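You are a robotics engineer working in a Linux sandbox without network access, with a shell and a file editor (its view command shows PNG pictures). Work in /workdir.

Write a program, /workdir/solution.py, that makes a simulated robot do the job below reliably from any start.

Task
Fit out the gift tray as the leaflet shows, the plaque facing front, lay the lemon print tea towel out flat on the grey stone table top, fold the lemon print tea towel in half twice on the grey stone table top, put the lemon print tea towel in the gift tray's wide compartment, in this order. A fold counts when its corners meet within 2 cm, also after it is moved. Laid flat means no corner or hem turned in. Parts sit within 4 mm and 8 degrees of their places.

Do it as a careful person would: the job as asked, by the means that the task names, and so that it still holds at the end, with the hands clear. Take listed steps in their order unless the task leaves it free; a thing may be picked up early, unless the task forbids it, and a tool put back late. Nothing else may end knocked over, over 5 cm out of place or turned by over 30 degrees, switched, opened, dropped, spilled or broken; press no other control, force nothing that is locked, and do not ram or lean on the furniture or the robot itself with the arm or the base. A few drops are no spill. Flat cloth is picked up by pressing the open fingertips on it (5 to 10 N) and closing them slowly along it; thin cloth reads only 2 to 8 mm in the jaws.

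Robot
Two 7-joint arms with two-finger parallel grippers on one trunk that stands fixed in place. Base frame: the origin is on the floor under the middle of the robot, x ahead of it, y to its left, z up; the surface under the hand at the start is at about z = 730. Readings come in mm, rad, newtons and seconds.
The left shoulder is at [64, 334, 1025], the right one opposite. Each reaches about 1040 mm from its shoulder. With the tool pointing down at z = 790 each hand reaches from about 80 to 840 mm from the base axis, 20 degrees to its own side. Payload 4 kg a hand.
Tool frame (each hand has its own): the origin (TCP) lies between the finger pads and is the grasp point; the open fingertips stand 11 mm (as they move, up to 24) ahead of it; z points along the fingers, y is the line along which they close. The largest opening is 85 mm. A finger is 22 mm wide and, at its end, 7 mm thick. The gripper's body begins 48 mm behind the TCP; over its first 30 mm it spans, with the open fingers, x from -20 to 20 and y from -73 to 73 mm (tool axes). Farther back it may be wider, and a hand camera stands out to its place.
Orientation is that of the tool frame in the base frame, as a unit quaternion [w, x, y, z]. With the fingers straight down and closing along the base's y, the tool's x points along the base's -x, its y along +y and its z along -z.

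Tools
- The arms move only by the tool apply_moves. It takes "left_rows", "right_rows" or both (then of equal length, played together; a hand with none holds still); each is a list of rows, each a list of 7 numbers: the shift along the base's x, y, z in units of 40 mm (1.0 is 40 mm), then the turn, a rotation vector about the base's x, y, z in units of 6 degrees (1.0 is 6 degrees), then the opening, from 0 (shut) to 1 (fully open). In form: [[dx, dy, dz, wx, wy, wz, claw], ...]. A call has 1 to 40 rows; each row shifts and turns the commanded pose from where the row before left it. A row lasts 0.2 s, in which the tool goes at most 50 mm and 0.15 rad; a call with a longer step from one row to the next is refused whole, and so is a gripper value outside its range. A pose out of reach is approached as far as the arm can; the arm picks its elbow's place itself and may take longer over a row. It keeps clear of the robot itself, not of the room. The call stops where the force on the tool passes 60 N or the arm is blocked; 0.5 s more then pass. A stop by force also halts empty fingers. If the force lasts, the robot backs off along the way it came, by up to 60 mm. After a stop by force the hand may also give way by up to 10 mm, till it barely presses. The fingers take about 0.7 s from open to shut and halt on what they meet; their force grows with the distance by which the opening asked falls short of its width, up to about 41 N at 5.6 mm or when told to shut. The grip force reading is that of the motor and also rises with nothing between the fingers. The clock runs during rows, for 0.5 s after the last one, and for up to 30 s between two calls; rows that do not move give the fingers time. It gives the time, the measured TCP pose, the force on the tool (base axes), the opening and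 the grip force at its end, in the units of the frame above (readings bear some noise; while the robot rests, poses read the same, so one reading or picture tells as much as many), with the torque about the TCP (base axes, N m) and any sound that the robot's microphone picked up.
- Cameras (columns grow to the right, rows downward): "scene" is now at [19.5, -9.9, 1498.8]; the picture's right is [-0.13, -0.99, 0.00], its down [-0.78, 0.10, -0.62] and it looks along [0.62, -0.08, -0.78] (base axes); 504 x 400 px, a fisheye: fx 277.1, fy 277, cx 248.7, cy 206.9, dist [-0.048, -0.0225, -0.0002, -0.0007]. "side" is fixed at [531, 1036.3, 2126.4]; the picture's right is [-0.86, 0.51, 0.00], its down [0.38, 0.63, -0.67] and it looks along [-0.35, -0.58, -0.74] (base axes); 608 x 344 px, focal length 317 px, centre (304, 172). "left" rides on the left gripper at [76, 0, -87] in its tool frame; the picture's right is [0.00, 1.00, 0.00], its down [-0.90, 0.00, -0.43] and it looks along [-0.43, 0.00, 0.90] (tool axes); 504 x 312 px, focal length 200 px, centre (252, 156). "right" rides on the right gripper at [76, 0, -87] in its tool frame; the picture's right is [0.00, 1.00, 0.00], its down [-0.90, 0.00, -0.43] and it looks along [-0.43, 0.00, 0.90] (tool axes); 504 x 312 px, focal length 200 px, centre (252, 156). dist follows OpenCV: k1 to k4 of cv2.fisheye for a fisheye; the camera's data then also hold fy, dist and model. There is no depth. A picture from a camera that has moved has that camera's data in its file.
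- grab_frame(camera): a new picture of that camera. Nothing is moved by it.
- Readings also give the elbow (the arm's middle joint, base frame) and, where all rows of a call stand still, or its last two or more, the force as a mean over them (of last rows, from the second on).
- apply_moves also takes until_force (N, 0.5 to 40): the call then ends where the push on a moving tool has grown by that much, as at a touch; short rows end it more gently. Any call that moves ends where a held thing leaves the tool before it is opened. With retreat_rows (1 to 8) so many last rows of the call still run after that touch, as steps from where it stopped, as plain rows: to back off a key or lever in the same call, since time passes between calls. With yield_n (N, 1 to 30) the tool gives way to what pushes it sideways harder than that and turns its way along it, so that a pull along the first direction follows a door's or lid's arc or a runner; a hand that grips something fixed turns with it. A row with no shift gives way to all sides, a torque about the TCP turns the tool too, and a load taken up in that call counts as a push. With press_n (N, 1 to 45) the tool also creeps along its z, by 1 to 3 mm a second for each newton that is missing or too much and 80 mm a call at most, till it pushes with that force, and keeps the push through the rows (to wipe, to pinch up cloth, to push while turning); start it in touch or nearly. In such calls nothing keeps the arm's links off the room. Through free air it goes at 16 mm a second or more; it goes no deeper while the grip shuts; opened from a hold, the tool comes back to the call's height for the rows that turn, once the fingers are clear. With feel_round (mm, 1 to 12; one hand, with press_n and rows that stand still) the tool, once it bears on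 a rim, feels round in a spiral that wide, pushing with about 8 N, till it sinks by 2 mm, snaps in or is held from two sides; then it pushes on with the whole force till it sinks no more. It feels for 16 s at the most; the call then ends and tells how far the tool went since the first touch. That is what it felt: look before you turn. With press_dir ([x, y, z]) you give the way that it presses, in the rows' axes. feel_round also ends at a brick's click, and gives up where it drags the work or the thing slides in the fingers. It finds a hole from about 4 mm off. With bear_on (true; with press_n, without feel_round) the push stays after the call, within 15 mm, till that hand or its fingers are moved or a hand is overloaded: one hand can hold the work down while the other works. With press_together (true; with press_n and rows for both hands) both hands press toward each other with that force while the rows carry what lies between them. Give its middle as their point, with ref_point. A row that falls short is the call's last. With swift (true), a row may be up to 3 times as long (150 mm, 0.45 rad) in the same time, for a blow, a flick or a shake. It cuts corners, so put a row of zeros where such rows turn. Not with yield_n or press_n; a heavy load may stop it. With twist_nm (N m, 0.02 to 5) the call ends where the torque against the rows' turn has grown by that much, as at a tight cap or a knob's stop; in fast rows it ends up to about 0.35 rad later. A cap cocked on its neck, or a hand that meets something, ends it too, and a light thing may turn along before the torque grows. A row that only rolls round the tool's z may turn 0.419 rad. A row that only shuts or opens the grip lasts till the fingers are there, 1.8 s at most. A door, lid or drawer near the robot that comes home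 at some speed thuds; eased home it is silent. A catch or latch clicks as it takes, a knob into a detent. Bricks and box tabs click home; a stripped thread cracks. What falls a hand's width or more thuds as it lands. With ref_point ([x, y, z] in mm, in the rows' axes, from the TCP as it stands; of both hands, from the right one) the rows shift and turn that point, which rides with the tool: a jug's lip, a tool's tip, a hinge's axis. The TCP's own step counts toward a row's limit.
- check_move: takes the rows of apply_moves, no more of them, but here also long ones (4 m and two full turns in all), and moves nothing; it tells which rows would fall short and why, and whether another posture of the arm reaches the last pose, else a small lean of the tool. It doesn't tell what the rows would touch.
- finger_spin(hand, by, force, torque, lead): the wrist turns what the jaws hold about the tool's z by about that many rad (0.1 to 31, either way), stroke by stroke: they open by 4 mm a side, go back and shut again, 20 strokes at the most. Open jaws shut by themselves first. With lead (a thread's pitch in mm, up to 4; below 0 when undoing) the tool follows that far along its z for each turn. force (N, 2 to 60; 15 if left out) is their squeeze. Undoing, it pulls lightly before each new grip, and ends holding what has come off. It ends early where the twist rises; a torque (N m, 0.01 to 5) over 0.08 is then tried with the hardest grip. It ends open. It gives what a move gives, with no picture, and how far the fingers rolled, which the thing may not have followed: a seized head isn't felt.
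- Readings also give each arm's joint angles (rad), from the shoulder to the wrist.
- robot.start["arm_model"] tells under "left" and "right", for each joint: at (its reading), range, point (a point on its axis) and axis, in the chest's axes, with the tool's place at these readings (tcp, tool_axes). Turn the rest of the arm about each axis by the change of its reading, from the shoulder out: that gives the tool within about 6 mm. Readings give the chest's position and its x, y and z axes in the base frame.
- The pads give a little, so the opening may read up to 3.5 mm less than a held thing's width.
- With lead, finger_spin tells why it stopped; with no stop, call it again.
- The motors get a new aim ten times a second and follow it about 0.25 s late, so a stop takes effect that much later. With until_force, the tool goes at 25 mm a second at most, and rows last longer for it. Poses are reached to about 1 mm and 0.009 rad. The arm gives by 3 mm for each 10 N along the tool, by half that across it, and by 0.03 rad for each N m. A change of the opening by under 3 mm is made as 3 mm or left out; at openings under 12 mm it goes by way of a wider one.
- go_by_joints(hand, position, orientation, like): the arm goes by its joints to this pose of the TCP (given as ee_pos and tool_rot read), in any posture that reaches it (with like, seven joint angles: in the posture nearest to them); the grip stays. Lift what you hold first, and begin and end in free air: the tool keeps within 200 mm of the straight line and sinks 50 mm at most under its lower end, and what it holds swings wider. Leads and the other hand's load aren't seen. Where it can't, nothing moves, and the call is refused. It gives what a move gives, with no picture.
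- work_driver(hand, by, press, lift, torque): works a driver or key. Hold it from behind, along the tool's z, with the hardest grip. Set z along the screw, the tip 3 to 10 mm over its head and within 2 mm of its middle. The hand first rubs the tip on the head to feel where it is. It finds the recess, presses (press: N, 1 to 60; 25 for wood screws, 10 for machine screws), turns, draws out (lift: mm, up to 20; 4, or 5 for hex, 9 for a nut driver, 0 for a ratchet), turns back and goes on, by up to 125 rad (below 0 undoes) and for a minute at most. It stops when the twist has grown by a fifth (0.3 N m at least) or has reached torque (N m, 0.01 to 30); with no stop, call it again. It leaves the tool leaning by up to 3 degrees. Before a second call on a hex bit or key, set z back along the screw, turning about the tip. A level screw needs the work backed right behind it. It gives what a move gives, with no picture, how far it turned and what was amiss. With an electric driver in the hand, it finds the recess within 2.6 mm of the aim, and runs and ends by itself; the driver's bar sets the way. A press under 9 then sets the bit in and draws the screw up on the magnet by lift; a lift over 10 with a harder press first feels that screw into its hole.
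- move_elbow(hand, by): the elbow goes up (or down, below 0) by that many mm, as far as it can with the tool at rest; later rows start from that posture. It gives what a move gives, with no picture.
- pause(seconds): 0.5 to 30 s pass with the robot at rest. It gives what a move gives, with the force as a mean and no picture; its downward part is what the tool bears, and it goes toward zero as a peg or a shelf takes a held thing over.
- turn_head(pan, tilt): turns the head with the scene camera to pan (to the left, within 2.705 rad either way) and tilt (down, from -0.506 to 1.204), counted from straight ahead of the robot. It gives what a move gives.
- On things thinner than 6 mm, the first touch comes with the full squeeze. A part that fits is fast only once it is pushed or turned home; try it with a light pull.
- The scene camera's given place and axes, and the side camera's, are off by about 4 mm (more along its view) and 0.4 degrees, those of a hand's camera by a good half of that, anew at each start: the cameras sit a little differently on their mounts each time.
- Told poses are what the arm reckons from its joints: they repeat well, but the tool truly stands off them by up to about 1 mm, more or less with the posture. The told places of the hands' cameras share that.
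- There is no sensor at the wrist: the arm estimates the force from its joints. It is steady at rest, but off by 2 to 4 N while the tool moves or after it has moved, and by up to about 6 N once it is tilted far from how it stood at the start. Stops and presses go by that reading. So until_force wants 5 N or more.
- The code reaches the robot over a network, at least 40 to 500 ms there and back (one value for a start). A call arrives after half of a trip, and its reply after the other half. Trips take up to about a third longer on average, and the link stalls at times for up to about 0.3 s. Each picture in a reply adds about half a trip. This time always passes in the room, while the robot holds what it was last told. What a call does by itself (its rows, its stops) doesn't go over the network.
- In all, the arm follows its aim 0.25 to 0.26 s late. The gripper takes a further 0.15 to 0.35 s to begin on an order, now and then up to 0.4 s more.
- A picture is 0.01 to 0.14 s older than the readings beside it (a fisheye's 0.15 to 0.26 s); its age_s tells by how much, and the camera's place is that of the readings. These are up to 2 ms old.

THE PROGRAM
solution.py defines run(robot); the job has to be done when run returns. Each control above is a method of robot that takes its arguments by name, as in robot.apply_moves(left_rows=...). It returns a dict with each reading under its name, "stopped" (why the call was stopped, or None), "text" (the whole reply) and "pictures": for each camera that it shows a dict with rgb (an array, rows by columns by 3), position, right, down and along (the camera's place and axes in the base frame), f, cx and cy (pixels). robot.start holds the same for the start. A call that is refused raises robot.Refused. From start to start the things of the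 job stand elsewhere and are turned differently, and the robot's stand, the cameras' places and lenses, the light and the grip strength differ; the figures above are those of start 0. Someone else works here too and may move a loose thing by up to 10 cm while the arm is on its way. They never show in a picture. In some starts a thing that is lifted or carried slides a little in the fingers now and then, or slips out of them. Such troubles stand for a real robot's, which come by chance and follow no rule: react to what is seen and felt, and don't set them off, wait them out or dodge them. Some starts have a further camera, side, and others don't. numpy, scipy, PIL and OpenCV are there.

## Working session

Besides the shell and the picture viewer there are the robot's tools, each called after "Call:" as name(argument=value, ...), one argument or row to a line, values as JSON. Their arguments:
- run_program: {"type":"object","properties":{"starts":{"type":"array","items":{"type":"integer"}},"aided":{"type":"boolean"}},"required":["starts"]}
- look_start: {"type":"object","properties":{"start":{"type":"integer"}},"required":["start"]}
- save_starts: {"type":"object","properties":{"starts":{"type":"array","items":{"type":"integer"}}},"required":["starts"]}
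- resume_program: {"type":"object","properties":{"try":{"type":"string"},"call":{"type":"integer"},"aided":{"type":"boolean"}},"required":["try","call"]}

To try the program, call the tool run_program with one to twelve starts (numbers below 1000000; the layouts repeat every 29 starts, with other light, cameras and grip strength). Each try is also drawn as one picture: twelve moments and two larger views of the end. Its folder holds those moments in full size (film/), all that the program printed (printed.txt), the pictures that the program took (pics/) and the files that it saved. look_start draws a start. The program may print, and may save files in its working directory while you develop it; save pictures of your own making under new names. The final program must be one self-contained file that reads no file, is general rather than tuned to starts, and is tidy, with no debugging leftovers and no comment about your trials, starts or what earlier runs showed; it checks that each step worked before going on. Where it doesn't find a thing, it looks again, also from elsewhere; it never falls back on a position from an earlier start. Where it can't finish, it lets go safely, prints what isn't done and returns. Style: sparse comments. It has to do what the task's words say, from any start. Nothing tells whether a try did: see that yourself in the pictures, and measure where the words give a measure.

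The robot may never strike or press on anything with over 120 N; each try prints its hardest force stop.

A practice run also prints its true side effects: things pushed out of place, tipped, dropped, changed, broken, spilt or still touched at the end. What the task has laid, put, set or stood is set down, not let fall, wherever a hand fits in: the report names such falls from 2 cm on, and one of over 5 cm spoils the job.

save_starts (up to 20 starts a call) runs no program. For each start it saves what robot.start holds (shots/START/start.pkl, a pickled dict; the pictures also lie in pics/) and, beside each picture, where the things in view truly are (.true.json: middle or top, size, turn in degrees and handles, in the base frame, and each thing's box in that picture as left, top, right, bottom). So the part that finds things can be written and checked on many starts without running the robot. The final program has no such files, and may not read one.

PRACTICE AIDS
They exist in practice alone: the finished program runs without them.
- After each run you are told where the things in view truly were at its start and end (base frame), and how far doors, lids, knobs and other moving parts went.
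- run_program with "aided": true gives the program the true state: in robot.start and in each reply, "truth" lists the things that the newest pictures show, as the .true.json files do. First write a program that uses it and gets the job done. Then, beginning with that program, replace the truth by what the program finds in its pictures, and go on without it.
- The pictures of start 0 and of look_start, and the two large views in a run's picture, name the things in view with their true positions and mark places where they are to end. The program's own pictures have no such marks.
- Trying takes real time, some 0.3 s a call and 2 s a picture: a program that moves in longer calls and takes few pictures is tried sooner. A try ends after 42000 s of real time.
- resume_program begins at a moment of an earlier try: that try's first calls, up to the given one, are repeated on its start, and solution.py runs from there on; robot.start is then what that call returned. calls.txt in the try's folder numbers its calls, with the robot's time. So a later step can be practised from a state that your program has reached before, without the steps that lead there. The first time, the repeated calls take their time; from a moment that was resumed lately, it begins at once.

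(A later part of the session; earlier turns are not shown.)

View /workdir/v/a.png

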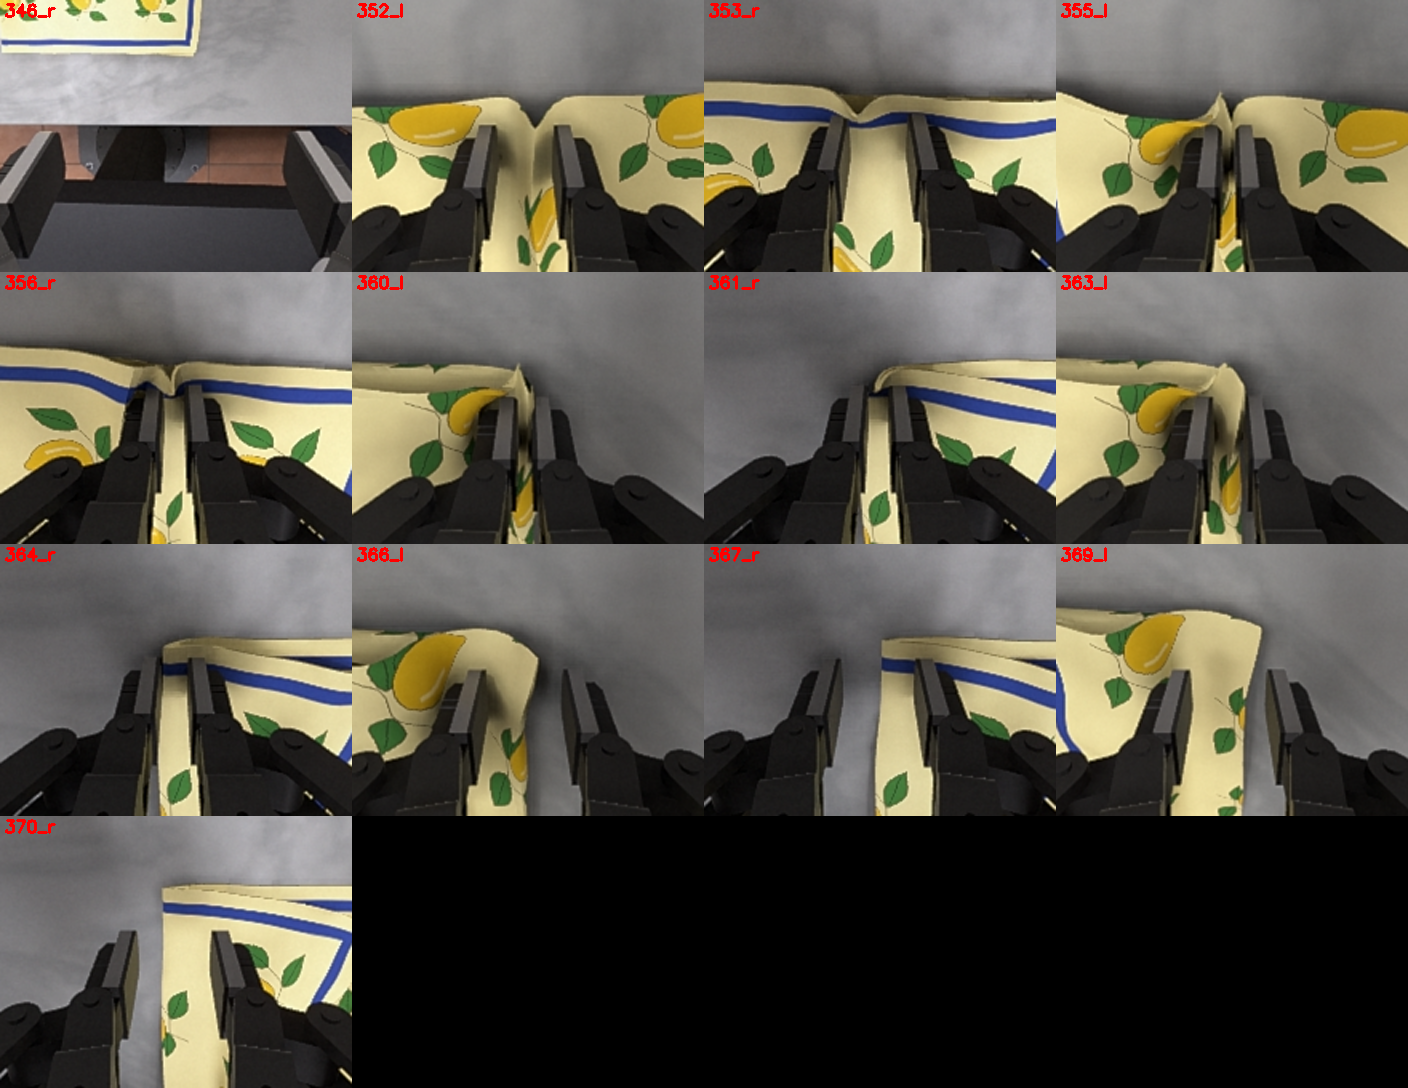

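```bash
cd /workdir && ls && wc -l src/*.py && cat x6h.py && cat build.py
```

```text
base0.py
build.py
cl.py
cloths.py
cm.py
cp.py
cz.py
dev.py
ed.py
exp_head.py
exp_towel.py
exp_tray.py
fake.py
hv.py
iktest.py
jt.py
keep
last.py
leaflets.pkl
lg.py
lg2.py
lib.py
lt.py
mont.py
old
out.txt
pics
pv.py
runs
shots
show.py
sim
solution.py
src
src_bak014
src_bak021
start0
summ.py
summ.txt
sv.py
t1.py
t10.py
t11.py
t12.py
t13.py
t14.py
t15.py
t16.py
t17.py
t2.py
t3.py
t4.py
t5.py
t6.py
t7.py
t8.py
t9.py
tc.py
tr.sh
truth.py
tv.py
v
x1.py
x2.py
x3.py
x4.py
x5.py
x6.py
x6h.py
   159 src/a_rig.py
    35 src/b_cam.py
   159 src/c_arm.py
   145 src/d_motion.py
   139 src/e_see.py
    94 src/f_fit.py
   203 src/g_scene.py
   235 src/h_parts.py
   229 src/i_fitter.py
    86 src/s_slide.py
   167 src/t_cloth.py
   360 src/u_towel.py
   101 src/v_fold.py
  2112 total
def probe(g,h,tip,yaw,opening,force,rows,pitch=0,stops=(0.5,1)):
    R=tool(yaw,pitch); p=at(tip,g.floor())+11*abs(R[2,0])*UP-TIP*R[:,2]
    g.travel(h,p+28*UP,R,g.floor()+130*(norm(g.pos(h)-p)>70),opening); g.touch(h,p-14*UP); out=[]; t0=0
    g.play({h:[(at(p,g.aim[h][0][2]),R,opening/JAW)]*4},press_n=force,press_dir=DOWN); g.frame(h); out.append((len(LOG),g.width(h),L(g.force(h)[2])))
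    for t1 in stops:
        g.play({h:[(*g.aim[h],(1-t)*opening/JAW) for t in list(np.linspace(t0,t1,int(rows*(t1-t0))+1)[1:])+[t1]*2]},press_n=force,press_dir=DOWN); t0=t1
        g.frame(h); out.append((len(LOG),g.width(h),L(g.force(h)[2]),g.now[h+'_grasp_force']))
    P('probe',h,opening,force,rows,pitch,out); say(g,'')
def setup(robot):
    g=resumed(robot); sheet=Sheet(g.table,(-40,-340),(620,640),1.5)
    cloth=Cloth(sheet,*sheet.draw([unburnt(g.frame('right'))],3),g.room(sheet.points+2*UP)>0); a,b,c,d=cloth.quad()
    ends=((c+d)/2,(a+b)/2); inward=unit(ends[1]-ends[0]); rims=[cloth.rim(e,w) for e,w in zip(ends,(inward,-inward))]
    say(g,'start'); P(L(g.table.into(rims),0)); return g,cloth,rims,inward
def snaps(g,m=''):
    for h in HANDS: g.frame(h)
    say(g,m)
def both(g,tips,yaws,opening,force,rows,wait=4,half=True):
    po={h:(at(tips[h],g.floor()+TIP),tool(yaws[h])) for h in HANDS[::-1]}
    for h,(p,R) in po.items(): g.travel(h,p+14*UP,R,g.floor()+130*(norm(g.pos(h)-p)>70),opening)
    for h,(p,R) in po.items(): g.touch(h,p-14*UP)
    ts=[0]*wait+list(np.linspace(0,1,rows+1)[1:])+[1]*2; k=wait+rows//2
    for part in (ts[:k],ts[k:]) if half else (ts,):
        g.play({h:[(at(p,g.aim[h][0][2]),R,(1-t)*opening/JAW) for t in part] for h,(p,R) in po.items()},press_n=force,press_dir=DOWN); snaps(g,'pinch')
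"""build.py EXP [RUN CALL]: solution.py from src + dev wrappers; embeds the state of RUN at CALL for a resume"""
import sys,glob,pickle,base64
txt=''.join(open(f).read() for f in sorted(glob.glob('src/[a-y]_*.py')))
state=None
if len(sys.argv)>2:
    from t8 import *
    run,call=sys.argv[2],int(sys.argv[3]); s=int(run.split('start')[1].split('_')[0]); Lg=pickle.load(open(f'runs/{run}/log.pkl','rb'))[:call]
    state=next((e[2]['state'] for e in Lg[::-1] if 'state' in e[2]),None)
    if state is None:
        g=world(s%29); f=lambda p:(p.origin.tolist(),p.yaw); _,F=replay(run,Seer); o=[o for o in F if o[0]=='right'][-4]; prep(g,o)
        state=dict(table=f(g.table),tray=f(g.tray),board=f(g.board),leaflet=f(plc(LF[s%29])),mount=[0]*6,grey={'right':g.grey['right'].tolist()})
    st=start(s%29); state['start']={k:st[k] for k in ('arm_model','chest position','left_joint angles','right_joint angles')}; state['s']=s
txt+='\nSTATE=%r\n'%(state,)
open('solution.py','w').write(txt+''.join(open(f).read() for f in ('exp_head.py','exp_tray.py','exp_towel.py',sys.argv[1])))
```

```bash
cd /workdir && cat src/a_rig.py src/b_cam.py src/c_arm.py src/d_motion.py
```

```text
from contextlib import suppress
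from itertools import product

import numpy as np
import cv2
from scipy import ndimage
from scipy.optimize import least_squares, minimize
from scipy.spatial.transform import Rotation

HANDS = ("left", "right")
JAW = 85.0
CAMERA_AT = np.array([76.0, 0.0, -87.0])
UP = np.array([0.0, 0.0, 1.0])


class Trouble(Exception):
    pass


class Slipped(Trouble):
    pass


class Lost(Trouble):
    pass


def other(h):
    return HANDS[h == "left"]


def unit(v):
    v = np.asarray(v, float)
    return v / np.maximum(np.linalg.norm(v, axis=-1, keepdims=True), 1e-9)


def norm(v):
    return float(np.linalg.norm(v))


def wrap(a):
    return (a + 180.0) % 360.0 - 180.0


def heading(v):
    return float(np.degrees(np.arctan2(v[1], v[0])))


def direction(yaw):
    return np.array([np.cos(np.radians(yaw)), np.sin(np.radians(yaw)), 0.0])


def at(p, z):
    return np.array([p[0], p[1], z], float)


def turn(axis, degrees):
    return Rotation.from_rotvec(unit(axis) * np.radians(degrees)).as_matrix()


def rotvec(R):
    return Rotation.from_matrix(R).as_rotvec()


def tool(yaw, pitch=0.0, roll=0.0):
    """Fingers down, camera side toward yaw; pitch swings the fingertips toward the camera side."""
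    down = np.diag([1.0, -1.0, -1.0])
    return turn(UP, yaw) @ turn([0, 1, 0], -pitch) @ turn([1, 0, 0], roll) @ down


class Rig:
    """The robot, with its newest readings and the poses that were last commanded."""

    def __init__(self, robot):
        self.robot = robot
        self.now = dict(robot.start)
        self.aim = {h: self.pose(h) for h in HANDS}
        self.claw = {h: float(np.clip(self.width(h) / JAW, 0, 1)) for h in HANDS}

    def call(self, name, **args):
        reply = getattr(self.robot, name)(**args)
        self.now.update(reply)
        self.reply = reply
        return reply

    def pos(self, h):
        return np.array(self.now[h + "_ee_pos"], float)

    def rot(self, h):
        w, x, y, z = self.now[h + "_tool_rot"]
        return Rotation.from_quat([x, y, z, w]).as_matrix()

    def pose(self, h):
        return self.pos(h), self.rot(h)

    def width(self, h):
        return float(self.now[h + "_gripper_width"])

    def force(self, h):
        return np.array(self.now[h + "_contact_force"], float)

    def joints(self, h):
        return np.array(self.now[h + "_joint angles"], float)

    def play(self, tracks, **options):
        """Plays equally long lists of (position, rotation, claw), one entry a row."""
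        n = len(next(iter(tracks.values())))
        for i in range(0, n, 40):
            rows = {}
            for h, track in tracks.items():
                p0, R0 = self.aim[h]
                rows[h + "_rows"] = []
                for p, R, claw in track[i:i + 40]:
                    row = [*((p - p0) / 40), *(np.degrees(rotvec(R @ R0.T)) / 6), np.clip(claw, 0, 1)]
                    rows[h + "_rows"].append([round(float(v), 5) for v in row])
                    p0, R0 = p, R
                self.aim[h], self.claw[h] = (p0, R0), claw
            reply = self.call("apply_moves", **rows, **options)
            stopped, short = reply["stopped"], "out of reach" in reply["text"]
            if short and not all(self.there(h, *self.aim[h], 10, 5) for h in tracks):
                stopped = stopped or "out of reach"
            if stopped or short or "press_n" in options:
                for h in tracks:
                    self.aim[h] = self.pose(h)
            if stopped and "left the tool" in stopped:
                raise Slipped("a thing slips out of the fingers")
            if stopped:
                return stopped
        return None

    def move(self, goals, step=45.0, swing=8.0, **options):
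        """Moves one or both hands through equally many waypoints (position, rotation[, claw])."""
        tracks = {h: [] for h in goals}
        last = {h: (*self.aim[h], self.claw[h]) for h in goals}
        for k in range(len(next(iter(goals.values())))):
            legs, n = {}, 1
            for h, way in goals.items():
                p0, R0, c0 = last[h]
                p = p0 if way[k][0] is None else np.asarray(way[k][0], float)
                R = R0 if way[k][1] is None else way[k][1]
                c = way[k][2] if len(way[k]) > 2 else c0
                w = rotvec(R @ R0.T)
                n = max(n, int(np.ceil(norm(p - p0) / step)), int(np.ceil(np.degrees(norm(w)) / swing)))
                legs[h], last[h] = (p0, R0, p, w, c), (p, R, c)
            for h, (p0, R0, p, w, c) in legs.items():
                for t in np.arange(1, n + 1) / n:
                    tracks[h].append((p0 + t * (p - p0), Rotation.from_rotvec(t * w).as_matrix() @ R0, c))
        return self.play(tracks, **options)

    def go(self, h, p=None, R=None, claw=None, **options):
        return self.move({h: [(p, R, self.claw[h] if claw is None else claw)]}, **options)

    def grip(self, hands, opening, rows=1, **options):
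        hands = [hands] if isinstance(hands, str) else hands
        return self.play({h: [(*self.aim[h], c) for c in np.linspace(self.claw[h], opening / JAW, rows + 1)[1:]]
                          for h in hands}, **options)

    def frame(self, camera):
        return self.call("grab_frame", camera=camera)["pictures"][camera]


def project(pic, points):
    """Pixels of base-frame points; far outside the picture for those behind the camera."""
    d = np.asarray(points, float) - pic["position"]
    x, y, z = d @ pic["right"], d @ pic["down"], d @ pic["along"]
    if pic.get("model") == "fisheye":
        r = np.hypot(x, y) + 1e-9
        t = np.arctan2(r, z)
        k = pic["dist"]
        s = t * (1 + k[0] * t ** 2 + k[1] * t ** 4 + k[2] * t ** 6 + k[3] * t ** 8) / r
        seen = t < 1.05
    else:
        s = 1 / np.maximum(z, 1e-3)
        seen = z > 5
    uv = np.stack([pic["cx"] + pic["f"] * s * x, pic["cy"] + pic.get("fy", pic["f"]) * s * y], -1) - 0.5
    return np.where(seen[..., None], uv, -1e4)


def rays(pic, uv):
    uv = np.asarray(uv, float) + 0.5
    x, y = (uv[..., 0] - pic["cx"]) / pic["f"], (uv[..., 1] - pic["cy"]) / pic.get("fy", pic["f"])
    if pic.get("model") == "fisheye":
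        r = np.hypot(x, y) + 1e-9
        k, t = pic["dist"], r
        for _ in range(12):
            t = np.minimum(r / (1 + k[0] * t ** 2 + k[1] * t ** 4 + k[2] * t ** 6 + k[3] * t ** 8), 1.4)
        x, y = x * np.tan(t) / r, y * np.tan(t) / r
    return x[..., None] * pic["right"] + y[..., None] * pic["down"] + pic["along"]


def on_level(pic, uv, z):
    """Where the rays through these pixels meet the level z."""
    d = rays(pic, uv)
    return pic["position"] + d * ((z - pic["position"][2]) / np.minimum(d[..., 2], -1e-3))[..., None]


UPPER_ARM, FOREARM, HAND_LENGTH = 421.0, 314.0, 310.0


class Place:
    """A frame: an origin, a heading, and how far its z is tilted toward that heading."""

    def __init__(self, origin, yaw, tilt=0.0, R=None):
        self.origin = np.array(origin, float)
        self.R = Rotation.from_euler("ZY", [yaw, tilt], degrees=True).as_matrix() if R is None else R
        self.yaw = float(wrap(heading(self.R[:, 1]) - 90))
        self.tilt = float(np.degrees(np.arccos(np.clip(self.R[2, 2], -1, 1))))

    def inner(self, point, yaw=0.0):
        return Place(self.out(point), self.yaw + yaw)

    def moved(self, change):
        """Shifted along and turned about the base's axes (mm, degrees)."""
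        return Place(self.origin + change[:3], 0, R=cv2.Rodrigues(np.radians(change[3:]))[0] @ self.R)

    def out(self, points):
        return np.asarray(points, float) @ self.R.T + self.origin

    def into(self, points):
        return (np.asarray(points, float) - self.origin) @ self.R


def box(place, low, high):
    """Signed distance to a box given in a frame."""
    middle, half = (np.add(low, high)) / 2, (np.subtract(high, low)) / 2

    def distance(points):
        d = np.abs(place.into(points) - middle) - half
        return np.linalg.norm(np.maximum(d, 0), axis=-1) + np.minimum(d.max(-1), 0)
    return distance


def easel(place, low, high, lean):
    """A box whose face toward -y leans back."""
    block, normal = box(place, low, high), turn([1, 0, 0], -lean) @ [0, -1, 0]
    return lambda points: np.maximum(block(points), (place.into(points) - [0, low[1], 0]) @ normal)


def post(foot, radius, height):
    """Signed distance to an upright cylinder."""
    def distance(points):
        d = points - foot
        d = np.stack([np.hypot(d[..., 0], d[..., 1]) - radius, d[..., 2] - height], -1)
        return np.linalg.norm(np.maximum(d, 0), axis=-1) + np.minimum(d.max(-1), 0)
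    return distance


def spheres(middles, radii):
    """Signed distance to a set of spheres."""
    return lambda points: (np.linalg.norm(points[..., None, :] - middles, axis=-1) - radii).min(-1)


def tip_ahead(opening):
    return 11 + 13.5 * np.sqrt(max(1 - (opening / JAW) ** 2.2, 0))


def hand_balls(opening):
    """Spheres (x, y, z, radius) that cover a hand, in its tool frame."""
    w, tip = opening / 2, tip_ahead(opening)
    half = [(x, w + 3.5, tip - z, 3.5) for x in (-7.5, 0, 7.5) for z in (3.5, 11, 19)]
    half += [(x, w + 7, tip - 30, 7) for x in (-6, 6)] + [(x, w + 10, tip - 45, 12) for x in (-7, 7)]
    knuckle = 52 + opening * 0.11
    half += [(x, (w + 10 + knuckle) / 2, tip - 60, 12) for x in (-8, 8)]
    half += [(x, y, z, 12) for x in (-8, 8) for y in (knuckle, 30) for z in (-60, -78)] + [(58, 26, -160, 20)]
    balls = half + [(x, -y, z, r) for x, y, z, r in half]
    balls += [(0, 0, -66, 18), (0, 0, -105, 39), (0, 0, -135, 40), (78, 0, -100, 22), (55, 0, -115, 18)]
    return np.array(balls + [(0, 0, z, 48) for z in (-170, -205, -240, -275, -310)])


def split(R):
    """The yaw of the camera side and the lean, as a level rotation vector."""
    axis = np.cross(-UP, R[:, 2])
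    lean = unit(axis) * np.arctan2(norm(axis), -R[2, 2])
    return heading(Rotation.from_rotvec(-lean).apply(R[:, 0])), lean


def joined(yaw, lean):
    return Rotation.from_rotvec(lean).as_matrix() @ tool(yaw)


class Arm:
    """What one arm can reach with its elbow up."""

    def __init__(self, hand, start):
        points = np.array(start["arm_model"][hand]["point"]) + start["chest position"]
        self.hand, self.shoulder = hand, at(points[0], points[1][2])

    def azimuth(self, p):
        return heading(p - self.shoulder)

    def elbow(self, wrist):
        line = wrist - self.shoulder
        d = np.clip(np.linalg.norm(line, axis=-1, keepdims=True), 120, UPPER_ARM + FOREARM - 0.1)
        along = (d * d + UPPER_ARM ** 2 - FOREARM ** 2) / (2 * d)
        line = unit(line)
        return self.shoulder + along * line + np.sqrt(UPPER_ARM ** 2 - along ** 2) * unit(UP - line * line[..., 2:])

    def strain(self, p, R):
        """0 for an easy pose; from 1 on, a joint is too near its end. Takes arrays of poses too."""
        angle = lambda a, b: np.degrees(np.arccos(np.clip((a * b).sum(-1), -1, 1)))
        wrist = p - HAND_LENGTH * R[..., 2]
        out = wrist - self.shoulder
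        fore, side = unit(wrist - self.elbow(wrist)), unit(np.cross(UP, out))
        hinge = unit(np.cross(fore, R[..., 2]) + 0.1 * side)
        hinge = hinge * np.where((hinge * side).sum(-1, keepdims=True) > 0, 1, -1)
        d, radius = np.linalg.norm(out, axis=-1), np.linalg.norm(out[..., :2], axis=-1)
        return np.max([0 * d, (d - 685) / 35, (315 - d) / 45, (220 - radius) / 70, (angle(fore, R[..., 2]) - 95) / 14,
                       (angle(-hinge, R[..., 1]) - 135) / 28, (angle(hinge, side) - 55) / 35], axis=0)

    def balls(self, p, R, opening):
        hand = hand_balls(opening)
        wrist = p - HAND_LENGTH * R[:, 2]
        elbow = self.elbow(wrist)
        links = np.vstack([np.linspace(wrist, elbow, 6)[1:], np.linspace(elbow, self.shoulder, 7)[1:]])
        return np.vstack([hand[:, :3] @ R.T + p, links]), np.r_[hand[:, 3], np.full(len(links), 55.0)]

    def eased(self, point, R, ahead=0.0, axis=None, most=76):
        """The pose that puts a point this far ahead of the TCP in its place, leant from R no more than is needed."""
        axis = direction(self.azimuth(point) - 90) if axis is None else axis
        leans = np.arange(-most, most + 1, 2.0)
        Rs = Rotation.from_rotvec(np.radians(leans)[:, None] * axis).as_matrix() @ R
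        ps = point - ahead * Rs[..., 2]
        k = np.argmin(np.maximum(self.strain(ps, Rs), 0.5) + np.abs(leans) / 2000)
        return ps[k], Rs[k]

    def bend(self, p, R):
        """Above 0 where the hand is bent down from the forearm."""
        wrist = p - HAND_LENGTH * R[:, 2]
        return np.cross(unit(wrist - self.elbow(wrist)), R[:, 2]) @ direction(self.azimuth(wrist) + 90)

    def between(self, a, b):
        """Poses between a and b that keep the wrist off the shoulder, and its joints off their ends."""
        ends = []
        for p, R in (a, b):
            wrist = p - HAND_LENGTH * R[:, 2]
            yaw, lean = split(turn(UP, -self.azimuth(wrist)) @ R)
            ends.append(np.r_[wrist[:2] - self.shoulder[:2], p[2], lean[:2], yaw, min(norm((wrist - self.shoulder)[:2]), 360)])
        poses = self.through(ends)
        if len({self.bend(*pose) > 0 for pose in [a, b] + poses}) > 1:
            upright = np.array([1, 1, 1, 0, 1, 1, 1])
            poses = self.through([ends[0], ends[0] * upright, ends[1] * upright, ends[1]])
        return poses

    def through(self, states):
        """Poses through states of wrist x and y, height, sideways and forward lean, yaw, and least radius of the wrist."""
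        poses = []
        for a, b in zip(states, states[1:]):
            n = int(max(norm((b - a)[:3]) / 10, norm((b - a)[3:5]) / 0.03, abs(b - a)[5] / 2)) + 1
            for x, y, z, sideways, forward, yaw, least in np.linspace(a, b, n, endpoint=False):
                R = turn(UP, heading((x, y))) @ joined(yaw, (sideways, forward, 0))
                wrist = self.shoulder + unit((x, y, 0)) * max(np.hypot(x, y), least)
                poses.append((at(wrist + HAND_LENGTH * R[:, 2], z), R))
        return poses[1:]


class Mover(Rig):
    """Moves that mind the arms' reach and the room."""

    def __init__(self, robot):
        super().__init__(robot)
        self.arm = {h: Arm(h, robot.start) for h in HANDS}
        self.table = None
        self.solids = {}
        self.load = {}

    def floor(self):
        return self.table.origin[2]

    def room(self, points, only=None):
        """How far these points of the table lie from the named things, or from all and the table's front edge."""
        gaps = [distance(points) for name in only or self.solids if name != "arm" for distance in self.solids.get(name, [])]
        return np.min(gaps + [self.table.into(points)[..., 0] + 1000 * bool(only)], axis=0)

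    def clearance(self, h, p, R, opening, skip=(), load=None):
        points, radii = self.arm[h].balls(p, R, opening)
        if load is not None:
            points, radii = np.vstack([points, load @ R.T + p]), np.r_[radii, np.zeros(len(load))]
        gaps = [(distance(points) - radii).min() for name, group in self.solids.items() if name not in skip
                for distance in group]
        return min(gaps, default=100.0)

    def apart(self, poses):
        (a, ra), (b, rb) = (self.arm[h].balls(*poses[h], 50) for h in HANDS)
        return float((np.linalg.norm(a[:, None] - b[None], axis=-1) - ra[:, None] - rb[None]).min())

    def cost(self, h, p, R, opening, skip=(), rises=(0,), room=12.0):
        """Infinite for a pose out of reach or in collision; small for an easy one with room around it."""
        strain = max(self.arm[h].strain(p + rise * UP, R) for rise in rises)
        if strain >= 1:
            return np.inf
        gap = min(self.clearance(h, p + rise * UP, R, opening, skip) for rise in rises)
        return np.inf if gap < 1 else strain ** 2 + 3 * max(0, 1 - gap / room) ** 2

    def there(self, h, p, R, mm=6.0, degrees=3.0):
        return norm(self.pos(h) - p) < mm and np.degrees(norm(rotvec(R @ self.rot(h).T))) < degrees

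    def raise_elbow(self, h, slack=60.0):
        p, R = self.pose(h)
        top = self.arm[h].elbow(p - HAND_LENGTH * R[:, 2])
        elbow = np.array(self.now[h + "_elbow"])
        if norm(top - elbow) > slack:
            self.call("move_elbow", hand=h, by=float(max(top[2] - elbow[2], 0) + 10))

    def unwind(self, h):
        """Brings a wrist that has rolled over back to its usual side."""
        joints = self.joints(h)
        if abs(joints[4]) < 1.9:
            return
        u, v, z = self.table.into(self.pos(h))
        self.aim[h] = self.pose(h)
        self.move({h: [(self.table.out([u, v, max(z, 200)]), None), (self.table.out([min(u, 300), max(v, -250), max(z, 200)]), None)]})
        p = self.table.out([200, 250 if h == "left" else -120, 300])
        R = tool(self.arm[h].azimuth(p))
        x, y, z, w = Rotation.from_matrix(R).as_quat()
        try:
            self.call("go_by_joints", hand=h, position=p.tolist(), orientation=[w, x, y, z], like=list(self.robot.start[h + "_joint angles"]))
        except self.robot.Refused:
            raise Trouble(f"the {h} wrist cannot be turned back") from None
        self.aim[h] = self.pose(h)

    def route(self, h, p, R, height):
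        p0, R0 = self.aim[h]
        a, b = (at(p0, max(p0[2], height)), R0), (at(p, max(p[2], height)), R)
        fine, kept = self.arm[h].between(a, b) + [b], [a]
        for pose, (q, S) in zip(fine, fine[1:]):
            if norm(q - kept[-1][0]) > 44 or np.degrees(norm(rotvec(S @ kept[-1][1].T))) > 7.9:
                kept.append(pose)
        return [a] + [self.dodged(h, *pose) for pose in kept[1:]] + [b, (np.asarray(p, float), R)]

    def dodged(self, h, p, R):
        """A pose on the way, shifted off the wall and the leaflet as far as is needed."""
        low = [name for name in self.solids if name not in ("room", "leaflet")]
        for shift in sorted(((u, v, 0) for u in range(-120, 61, 20) for v in range(0, 221, 20)), key=norm):
            q = p + self.table.R @ shift
            if self.clearance(h, q, R, JAW, low, self.load.get(h)) > 18 and (not any(shift) or self.arm[h].strain(q, R) < 1):
                return q, R
        return p, R

    def stages(self, h, way):
        """The elbow drifts sideways as the hand turns, so near a wall the way is cut into short stages."""
        stages, turned = [[]], 0.0
        for (_, before, *_), pose in zip(way[:1] + way, way):
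            elbow = self.arm[h].elbow(pose[0] - HAND_LENGTH * pose[1][:, 2])
            turned += np.degrees(norm(rotvec(pose[1] @ before.T)))
            if turned > max(20, (self.room(elbow, ["room"]) - 60) / 1.5):
                stages, turned = stages + [[]], 0.0
            stages[-1].append(pose)
        return stages

    def travel(self, h, p, R, height=0.0, opening=None, step=45.0):
        """Goes to a pose by way of the given height."""
        for attempt in range(3):
            self.unwind(h)
            claw = self.claw[h] if opening is None else opening / JAW
            way = [(q, S, claw) for q, S in self.route(h, p, R, height)]
            for k, stage in enumerate(self.stages(h, [way[0][:2]] + way[1:])):
                if k:
                    self.raise_elbow(h, 25)
                stopped = self.move({h: stage}, step=step)
                if stopped:
                    break
            if self.there(h, p, R):
                return self.raise_elbow(h, 25 if self.room(np.array(self.now[h + "_elbow"]), ["room"]) < 170 else 60)
            self.aim[h] = self.pose(h)
            back = unit(at(self.arm[h].shoulder + [420, 0, 0] - self.pos(h), 0))
            self.go(h, self.pos(h) + 25 * back + [0, 0, 20 if self.pos(h)[2] < 1000 else -20])
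            self.raise_elbow(h)
        raise Trouble(f"the {h} hand does not get to {np.round(p)}")

    def touch(self, h, p, force=6.0):
        """Moves toward p till something is met; tells whether it was."""
        return bool(self.go(h, p, until_force=force))

    def view_pose(self, h, target, distance, yaws=None, pitch=15.0):
        """A pose whose camera has the target in the part of the picture that the fingers leave free."""
        arm, best = self.arm[h], (np.inf, None)
        base = arm.azimuth(target)
        for rank, yaw in enumerate(base + np.arange(-150, 151, 30) if yaws is None else yaws):
            for extra in (0, -15, 15, 30, 45):
                R = tool(yaw, pitch + extra)
                p = target - distance * (R @ unit([-0.22, 0, 1])) - R @ CAMERA_AT
                cost = self.cost(h, p, R, JAW, room=35) + abs(extra) / 25
                cost += np.degrees(norm(rotvec(R @ self.aim[h][1].T))) / 250 if yaws is None else rank / 10
                best = min(best, (cost, (p, R)), key=lambda b: b[0])
        if best[1] is None:
            raise Trouble(f"no view of {np.round(target)} for the {h} hand")
        return best[1]

    def look(self, h, target, distance, yaws=None, pitch=15.0):
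        p, R = self.view_pose(h, np.asarray(target, float), distance, yaws, pitch)
        self.travel(h, p, R, min(p[2], 880), None if h in self.load else JAW)
        return self.frame(h)

    def park(self, h, wide=20):
        arm = self.arm[h]
        u, v, z = self.table.into(at(arm.shoulder + 420 * direction(wide if h == "left" else -wide), 1080))
        p = self.table.out([u, max(v, -440), z])
        self.travel(h, p, tool(arm.azimuth(p)), 880)
```

```bash
cd /workdir && cat src/t_cloth.py src/v_fold.py
```

```text
LONG, SHORT = 450.0, 320.0
HEM = 13.0
STITCH, STRIDE = 3.0, 9.0


def left_of(d):
    return np.cross(UP, d)


def unburnt(pic):
    """The picture with what is too bright for the camera counted as very bright."""
    colour = pic["colour"].copy()
    burnt = pic["rgb"][..., :2].min(-1) >= 249
    colour[burnt] *= np.maximum(1.35 / colour[burnt, :1], 1)
    return dict(pic, colour=colour)


def cloth_mask(colour, usable, step):
    """The towel and its stripe. Where glare takes the cream away, cloth is what is lighter than the table nearby."""
    light, yellow, red = tints(colour, 0.7)
    cream = opened((yellow > 0.13) & (red < 0.045) & (light > 0.3) & usable, 1)
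    lemon = opened((yellow > 0.45) & (red < 0.03 + 0.08 * yellow) & usable, 1)
    bare = (usable & ~near(cream | (yellow < -0.16), 35 / step) & (light > 0.6)).astype(np.float32)
    ground = cv2.GaussianBlur(colour[..., 0] * bare, (0, 0), 25 / step) + 1e-4
    ground /= cv2.GaussianBlur(bare, (0, 0), 25 / step) + 1e-4
    bright = (colour[..., 0] > 1.13 * np.maximum(ground, 1)) & usable
    around = cv2.morphologyEx(colour[..., 0], cv2.MORPH_CLOSE, disc(9 / step))
    stripe = (yellow < 0.03) & (colour[..., 0] < 0.72 * around) & closed(cream | bright, 9 / step)
    stripe |= (yellow < -0.2) & usable & near(cream | bright, 7 / step)
    glare = bright & (near(stripe, 11 / step) | near(lemon, 24 / step))
    parts = [b for b in blobs(closed(cream | stripe | lemon | glare, 2)) if (b & lemon).sum() > 300 / step ** 2]
    if not parts:
        raise Trouble("the towel is not in view")
    mask = opened(ndimage.binary_fill_holes(parts[0]), 2)
    return mask, stripe & mask


def outline_of(sheet, mask):
    """Evenly spaced points round a mask, with the mask to their left."""
    rim = max(cv2.findContours(mask.astype(np.uint8), cv2.RETR_EXTERNAL, cv2.CHAIN_APPROX_NONE)[0], key=len)
    line = sheet.point(ndimage.gaussian_filter1d(rim[:, 0, ::-1].astype(float), 1.5, axis=0, mode="wrap"))
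    if np.cross(line, np.roll(line, -1, 0))[:, 2].sum() < 0:
        line = line[::-1]
    line = np.vstack([line, line[:1]])
    arc = np.r_[0, np.cumsum(np.linalg.norm(np.diff(line, axis=0), axis=1))]
    return np.stack([np.interp(np.arange(0, arc[-1], STITCH), arc, line[:, i]) for i in range(3)], 1)


class Nook:
    """A point of the outline with the ways onward and back from it; true for a corner of the towel itself."""

    def __init__(self, index, tip, onward, back, true):
        self.index, self.tip, self.onward, self.back, self.true = index, tip, onward, back, true
        self.inward = unit(onward + back + 0.2 * left_of(onward - back))


class Side:
    """A stretch of hem that nothing covers, with the cloth to its left."""

    def __init__(self, first, last, length):
        self.first, self.last, self.length = first, last, length
        self.corners = first.true + last.true


class Cloth:
    """The towel as it shows from above: its outline, where that is a hem with its blue stripe, and its corners."""

    def __init__(self, sheet, colour, seen, allowed):
        self.sheet, self.colour, self.seen = sheet, colour, seen
        self.mask, self.stripe = cloth_mask(colour, seen & allowed, sheet.step)
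        self.area = self.mask.sum() * sheet.step ** 2
        self.middle = sheet.points[self.mask].mean(0)
        self.depth = cv2.distanceTransform(self.mask.astype(np.uint8), cv2.DIST_L2, 5) * sheet.step
        self.outline = outline_of(sheet, self.mask)
        way = unit(self.shifted(4) - self.shifted(-4))
        inside = self.outline + np.arange(5, 22, 1.5)[:, None, None] * left_of(way)
        striped = sheet.sample(self.stripe, inside).max(0) > 0.4
        self.hemmed = ndimage.uniform_filter1d(striped.astype(float), 11, mode="wrap") > 0.55
        a, b = unit(self.outline - self.shifted(-13)), unit(self.shifted(13) - self.outline)
        self.bend = np.degrees(np.arctan2(np.cross(a, b)[:, 2], (a * b).sum(1)))
        peaks = (self.bend > 52) & (self.bend == ndimage.maximum_filter1d(self.bend, 41, mode="wrap"))
        self.tips = [self.nook_at(k, True) for k in np.flatnonzero(peaks)]
        self.corners = [nook for nook in self.tips if nook.true]

    def shifted(self, count):
        return np.roll(self.outline, -count, 0)

    def nook_at(self, k, peak=False):
        n, runs = len(self.outline), (np.arange(3, 24), -np.arange(3, 24))
        ways = [unit(self.outline[(k + run[15:]) % n].mean(0) - self.outline[(k + run[:5]) % n].mean(0)) for run in runs]
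        true = peak and min(self.hemmed[(k + run) % n].mean() for run in runs) > 0.7
        return Nook(k, self.outline[k], *ways, bool(true))

    def nook(self, score):
        """The tip at the point of the outline that scores highest."""
        k = int(np.argmax(score))
        tip = min(self.tips, key=lambda nook: norm(nook.tip - self.outline[k]), default=None)
        return tip if tip and norm(tip.tip - self.outline[k]) < 25 else self.nook_at(k)

    def nook_near(self, nook):
        """The tip that one seen earlier has become, or that lies beyond it."""
        return self.nook(-self.outline @ nook.inward - np.linalg.norm(self.outline - nook.tip, axis=1) / 2)

    def hem(self, corner, sense):
        """Points of the stripe that runs onward (sense 1) or back from a corner, as far as it shows."""
        way = corner.onward if sense > 0 else corner.back
        points, ways, found, offsets = [corner.tip + 20 * way + sense * HEM * left_of(way)], [way], 0, np.arange(-7, 7.5)
        while len(points) < min(found + 6, LONG / STRIDE) and way @ ways[-8:][0] > 0.75:
            spots = points[-1] + STRIDE * way + offsets[:, None] * left_of(way)
            weights = np.prod([self.sheet.sample(self.stripe, spots + ahead * way) for ahead in (-4, 0, 4)], axis=0)
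            if weights.sum() > 0.4:
                found = len(points)
            points.append(np.average(spots, 0, weights + 0.003))
            ways.append(unit(25 * way + points[-1] - points[-2]) if len(points) > 2 else way)
            way = ways[-1]
        return np.array(points[:found + 1])

    def sides(self):
        """The hems that run from a corner to the next one, or to where they leave the outline."""
        for corner, sense in product(self.corners, (1, -1)):
            points = self.hem(corner, sense)
            if len(points) * STRIDE > 200:
                way = unit(points[-1] - points[-5])
                end = self.nook(-np.linalg.norm(self.outline - points[-1] - HEM * (way - sense * left_of(way)), axis=1))
                if norm(end.tip - points[-1]) < 55:
                    yield Side(*(corner, end)[::sense], len(points) * STRIDE + 11 + (end.tip - points[-1]) @ way)

    def room_for(self, nook, closing, opening, margin=2.0):
        """The point nearest to a tip at which both open fingertips stand on the cloth, or None."""
        grid = np.stack(np.meshgrid(np.arange(-90, 91, 2.0), np.arange(-90, 91, 2.0), [0.0]), -1).reshape(-1, 3)
        feet = np.array([s * (opening / 2 + 6) * closing + t * 9 * left_of(closing) for s in (-1, 1) for t in (-1, 1)])
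        depth = self.sheet.sample(self.depth, nook.tip + grid[:, None] + feet).min(1)
        far = np.where(depth > margin, np.linalg.norm(grid, axis=1), np.inf)
        return nook.tip + grid[far.argmin()] if far.min() < np.inf else None

    def box(self):
        """The least rectangle round the outline: its frame, with y the axis nearer to the base's y, and its size."""
        middle, size, angle = cv2.minAreaRect(self.outline[:, :2].astype(np.float32))
        quarters = int(round(angle / 90))
        return Place(at(middle, self.middle[2]), angle - 90 * quarters), np.roll(size, quarters)

    def quad(self):
        """The four outermost points: near right, far right, far left, near left."""
        flat = self.box()[0].into(self.outline)
        return self.outline[np.argmax(flat[:, :2] @ np.array([[-1, 1, 1, -1], [-1, -1, 1, 1]]), 0)]

    def rim(self, point, inward):
        """Where the line through a point close to the outline crosses it."""
        line = self.outline - point
        close = (abs(line @ left_of(inward)) < 9) & (abs(line @ inward) < 60)
        return point + inward * (np.median(line[close] @ inward) if close.any() else 0)

    def blunt(self, corner):
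        """How far a corner stays behind the point where its two hems would meet."""
        n = len(self.outline)
        a, b = (self.outline[(corner.index + run) % n].mean(0) for run in (np.arange(8, 24), -np.arange(8, 24)))
        normals = np.array([left_of(corner.onward), left_of(corner.back)])[:, :2]
        meet = np.linalg.lstsq(normals, [normals[0] @ a[:2], normals[1] @ b[:2]], rcond=None)[0]
        return float((corner.tip[:2] - meet) @ corner.inward[:2])

    def lies_flat(self):
        if len(self.corners) != 4 or self.hemmed.mean() < 0.98 or self.area < 0.92 * LONG * SHORT:
            return False
        sides = sorted(norm(a.tip - b.tip) for a, b in zip(self.corners, self.corners[1:] + self.corners[:1]))
        return min(np.divide(sides, [SHORT, SHORT, LONG, LONG])) > 0.9 and max(map(self.blunt, self.corners)) < 10


TWO_LAYERS = 3.6


class Folder(Spreader):
    """Folds the spread towel: lifted along its middle line, the halves hang evenly and are laid down together."""

    def moving(self, tips, yaws, swing, lay, path):
        """The ways of both hands from their pinches up, round by the swing, and along a path (ahead, height) in a frame."""
        line, middle = tips["left"] - tips["right"], (tips["left"] + tips["right"]) / 2
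        top = lay.out([path[0][0], 0, path[0][1]])
        stops = [(at(middle, middle[2] + rise * (top[2] - middle[2])), 0) for rise in (0.05, 0.95, 1)]
        count = int(max(norm(top - stops[-1][0]) / 16, abs(swing) / 4, 3))
        stops += [(at(middle + t * (top - middle), top[2]), t * swing) for t in np.sin(np.linspace(0, np.pi / 2, count)) ** 2]
        stops += [(lay.out([ahead, 0, height]), swing) for ahead, height in path[:1] * 8 + path]
        return {h: [(centre + SIDE[h] * turn(UP, turned) @ line / 2, yaws[h] + turned) for centre, turned in stops] for h in HANDS}

    def best_move(self, pairs, lays, opening):
        """The easiest of these pairs of tips and lays (frame, path), as the tips, the hands' yaws and their ways."""
        best = (np.inf,)
        for tips in (dict(zip(HANDS, pair)) for pair in pairs):
            ridge = heading(tips["left"] - tips["right"])
            for sides in ((180, 180), (0, 0), (0, 180), (180, 0)):
                yaws = dict(zip(HANDS, ridge + np.array(sides)))
                costs, poses = zip(*(self.pinch_cost(h, tips[h], yaws[h], opening) for h in HANDS))
                for rank, (lay, path) in enumerate(lays if self.apart(dict(zip(HANDS, poses))) > 20 else []):
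                    swing = wrap(lay.yaw + 90 - ridge)
                    ways = self.moving(tips, yaws, swing if len(pairs) == 1 else wrap(2 * swing) / 2, lay, path)
                    twist = max(abs(wrap(yaw - self.arm[h].azimuth(p))) for h in HANDS for p, yaw in ways[h])
                    cost = sum(costs) + rank / 20 + (twist / 140) ** 8
                    if cost < best[0]:
                        cost += self.way_cost({h: way[:1] + way[::-3] for h, way in ways.items()})
                        best = min(best, (cost, tips, yaws, ways), key=lambda option: option[0])
        if best[0] == np.inf:
            raise Trouble("the hands do not reach the towel together")
        return best[1:]

    def pinch_both(self, tips, yaws, tries, least, outward=(0, 0, 0)):
        """Pinches with both hands, and anew with one that holds too few layers; tries are (opening, step)."""
        hands, slides = HANDS[::-1], {}
        for opening, step in tries:
            poses = {h: self.pinch_cost(h, tips[h] + np.multiply(outward, opening / 2), yaws[h], opening)[1] for h in hands}
            slides.update({h: opening / 2 * np.sign(R[:, 1] @ outward) for h, (_, R) in poses.items()})
            self.pinch(poses, opening, slides, step=step)
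            hands = [h for h in hands if self.width(h) < least]
            if not hands:
                return True
            self.let_go(hands, opening, slides, 28)
        for h in set(HANDS) - set(hands):
            self.let_go([h], PINCH, slides)
        return False

    def fold(self, cloth, ends, places, half, inset, openings, least):
        """Folds along the line between two points of the outline and lays the halves down at one of these places."""
        inward, hang, start = unit(ends[1] - ends[0]), half - PINCH / 2, -half / 2 - 80
        pair = [cloth.rim(end, way) + inset * way for end, way in zip(ends, (inward, -inward))]
        path = [(start, hang + 55)] + self.drape(start, hang - half / 2, hang)
        tips, yaws, ways = self.best_move([pair, pair[::-1]], [(place, path) for place in places], openings[0])
        if not self.pinch_both(tips, yaws, [(opening, 0) for opening in openings], least):
            return False
        self.carry(ways, 24)
        self.let_go(HANDS, 26)
        return True

    def fold_place(self):
        """Where the folded towel is to lie: in front of the robot as far as the table allows."""
        return self.table.inner([240, np.clip(self.table.into([480, 60, 0])[1], 100, 450), 0])

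    def first_fold(self, cloth):
        a, b, c, d = cloth.quad()
        ahead = self.table.into([480, 0, 0])[1]
        places = [self.table.inner([240, np.clip(ahead + shift, 60, 425 + yaw / 3), 0], yaw) for shift in (0, 50, -50) for yaw in (-90, 90)]
        return self.fold(cloth, ((a + d) / 2, (b + c) / 2), places, LONG / 2, 17, (50, 58, 66), 1.5)

    def second_fold(self, cloth, openings=(74, 46, 85, 60)):
        a, b, c, d = cloth.quad()
        return self.fold(cloth, ((a + b) / 2, (c + d) / 2), [self.fold_place()], SHORT / 2, 22, openings, TWO_LAYERS)

    def serving_place(self):
        """Where the tray stands next to the folded towel, its compartment turned as the towel lies."""
        v = self.table.into(self.fold_place().origin)[1] - 310
        return self.table.inner([240, v, 0], 0) if abs(wrap(self.tray.yaw - self.table.yaw)) < 60 else self.table.inner([215, v, 0], 188)

    def move_pack(self, cloth, places, path, depth=60.0, tries=((66, 4.5), (55, 0), (70, 4.5))):
        """Pinches the pack at both ends of its last fold and drapes it."""
        a, b, c, d = cloth.quad()
        inward, along = unit(a + d - b - c), unit(c - b)
        pair = [cloth.rim(end, inward) + depth * inward for end in (c - 22 * along, b + 22 * along)]
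        tips, yaws, ways = self.best_move([pair], [(place, path(SHORT / 2 - min(depth, PINCH))) for place in places], PINCH)
        if not self.pinch_both(tips, yaws, tries, TWO_LAYERS, -inward):
            return False
        slides = {h: -min(depth, PINCH) / 2 * np.sign(self.aim[h][1][:, 1] @ inward) for h in HANDS}
        self.carry(ways, 24)
        self.let_go(HANDS, min(depth, PINCH), slides)
        return True

    def put_in_tray(self, cloth, **how):
        places = [self.tray.inner([-46, 0, TRAY_FLOOR], yaw) for yaw in (0, 180)]
        path = lambda hang: [(-125, hang + 85), (-118, hang + 38), (-96, hang + 16)] + self.drape(-90, hang - SHORT / 4, hang)[1:]
        return self.move_pack(cloth, places, path, **how)
```

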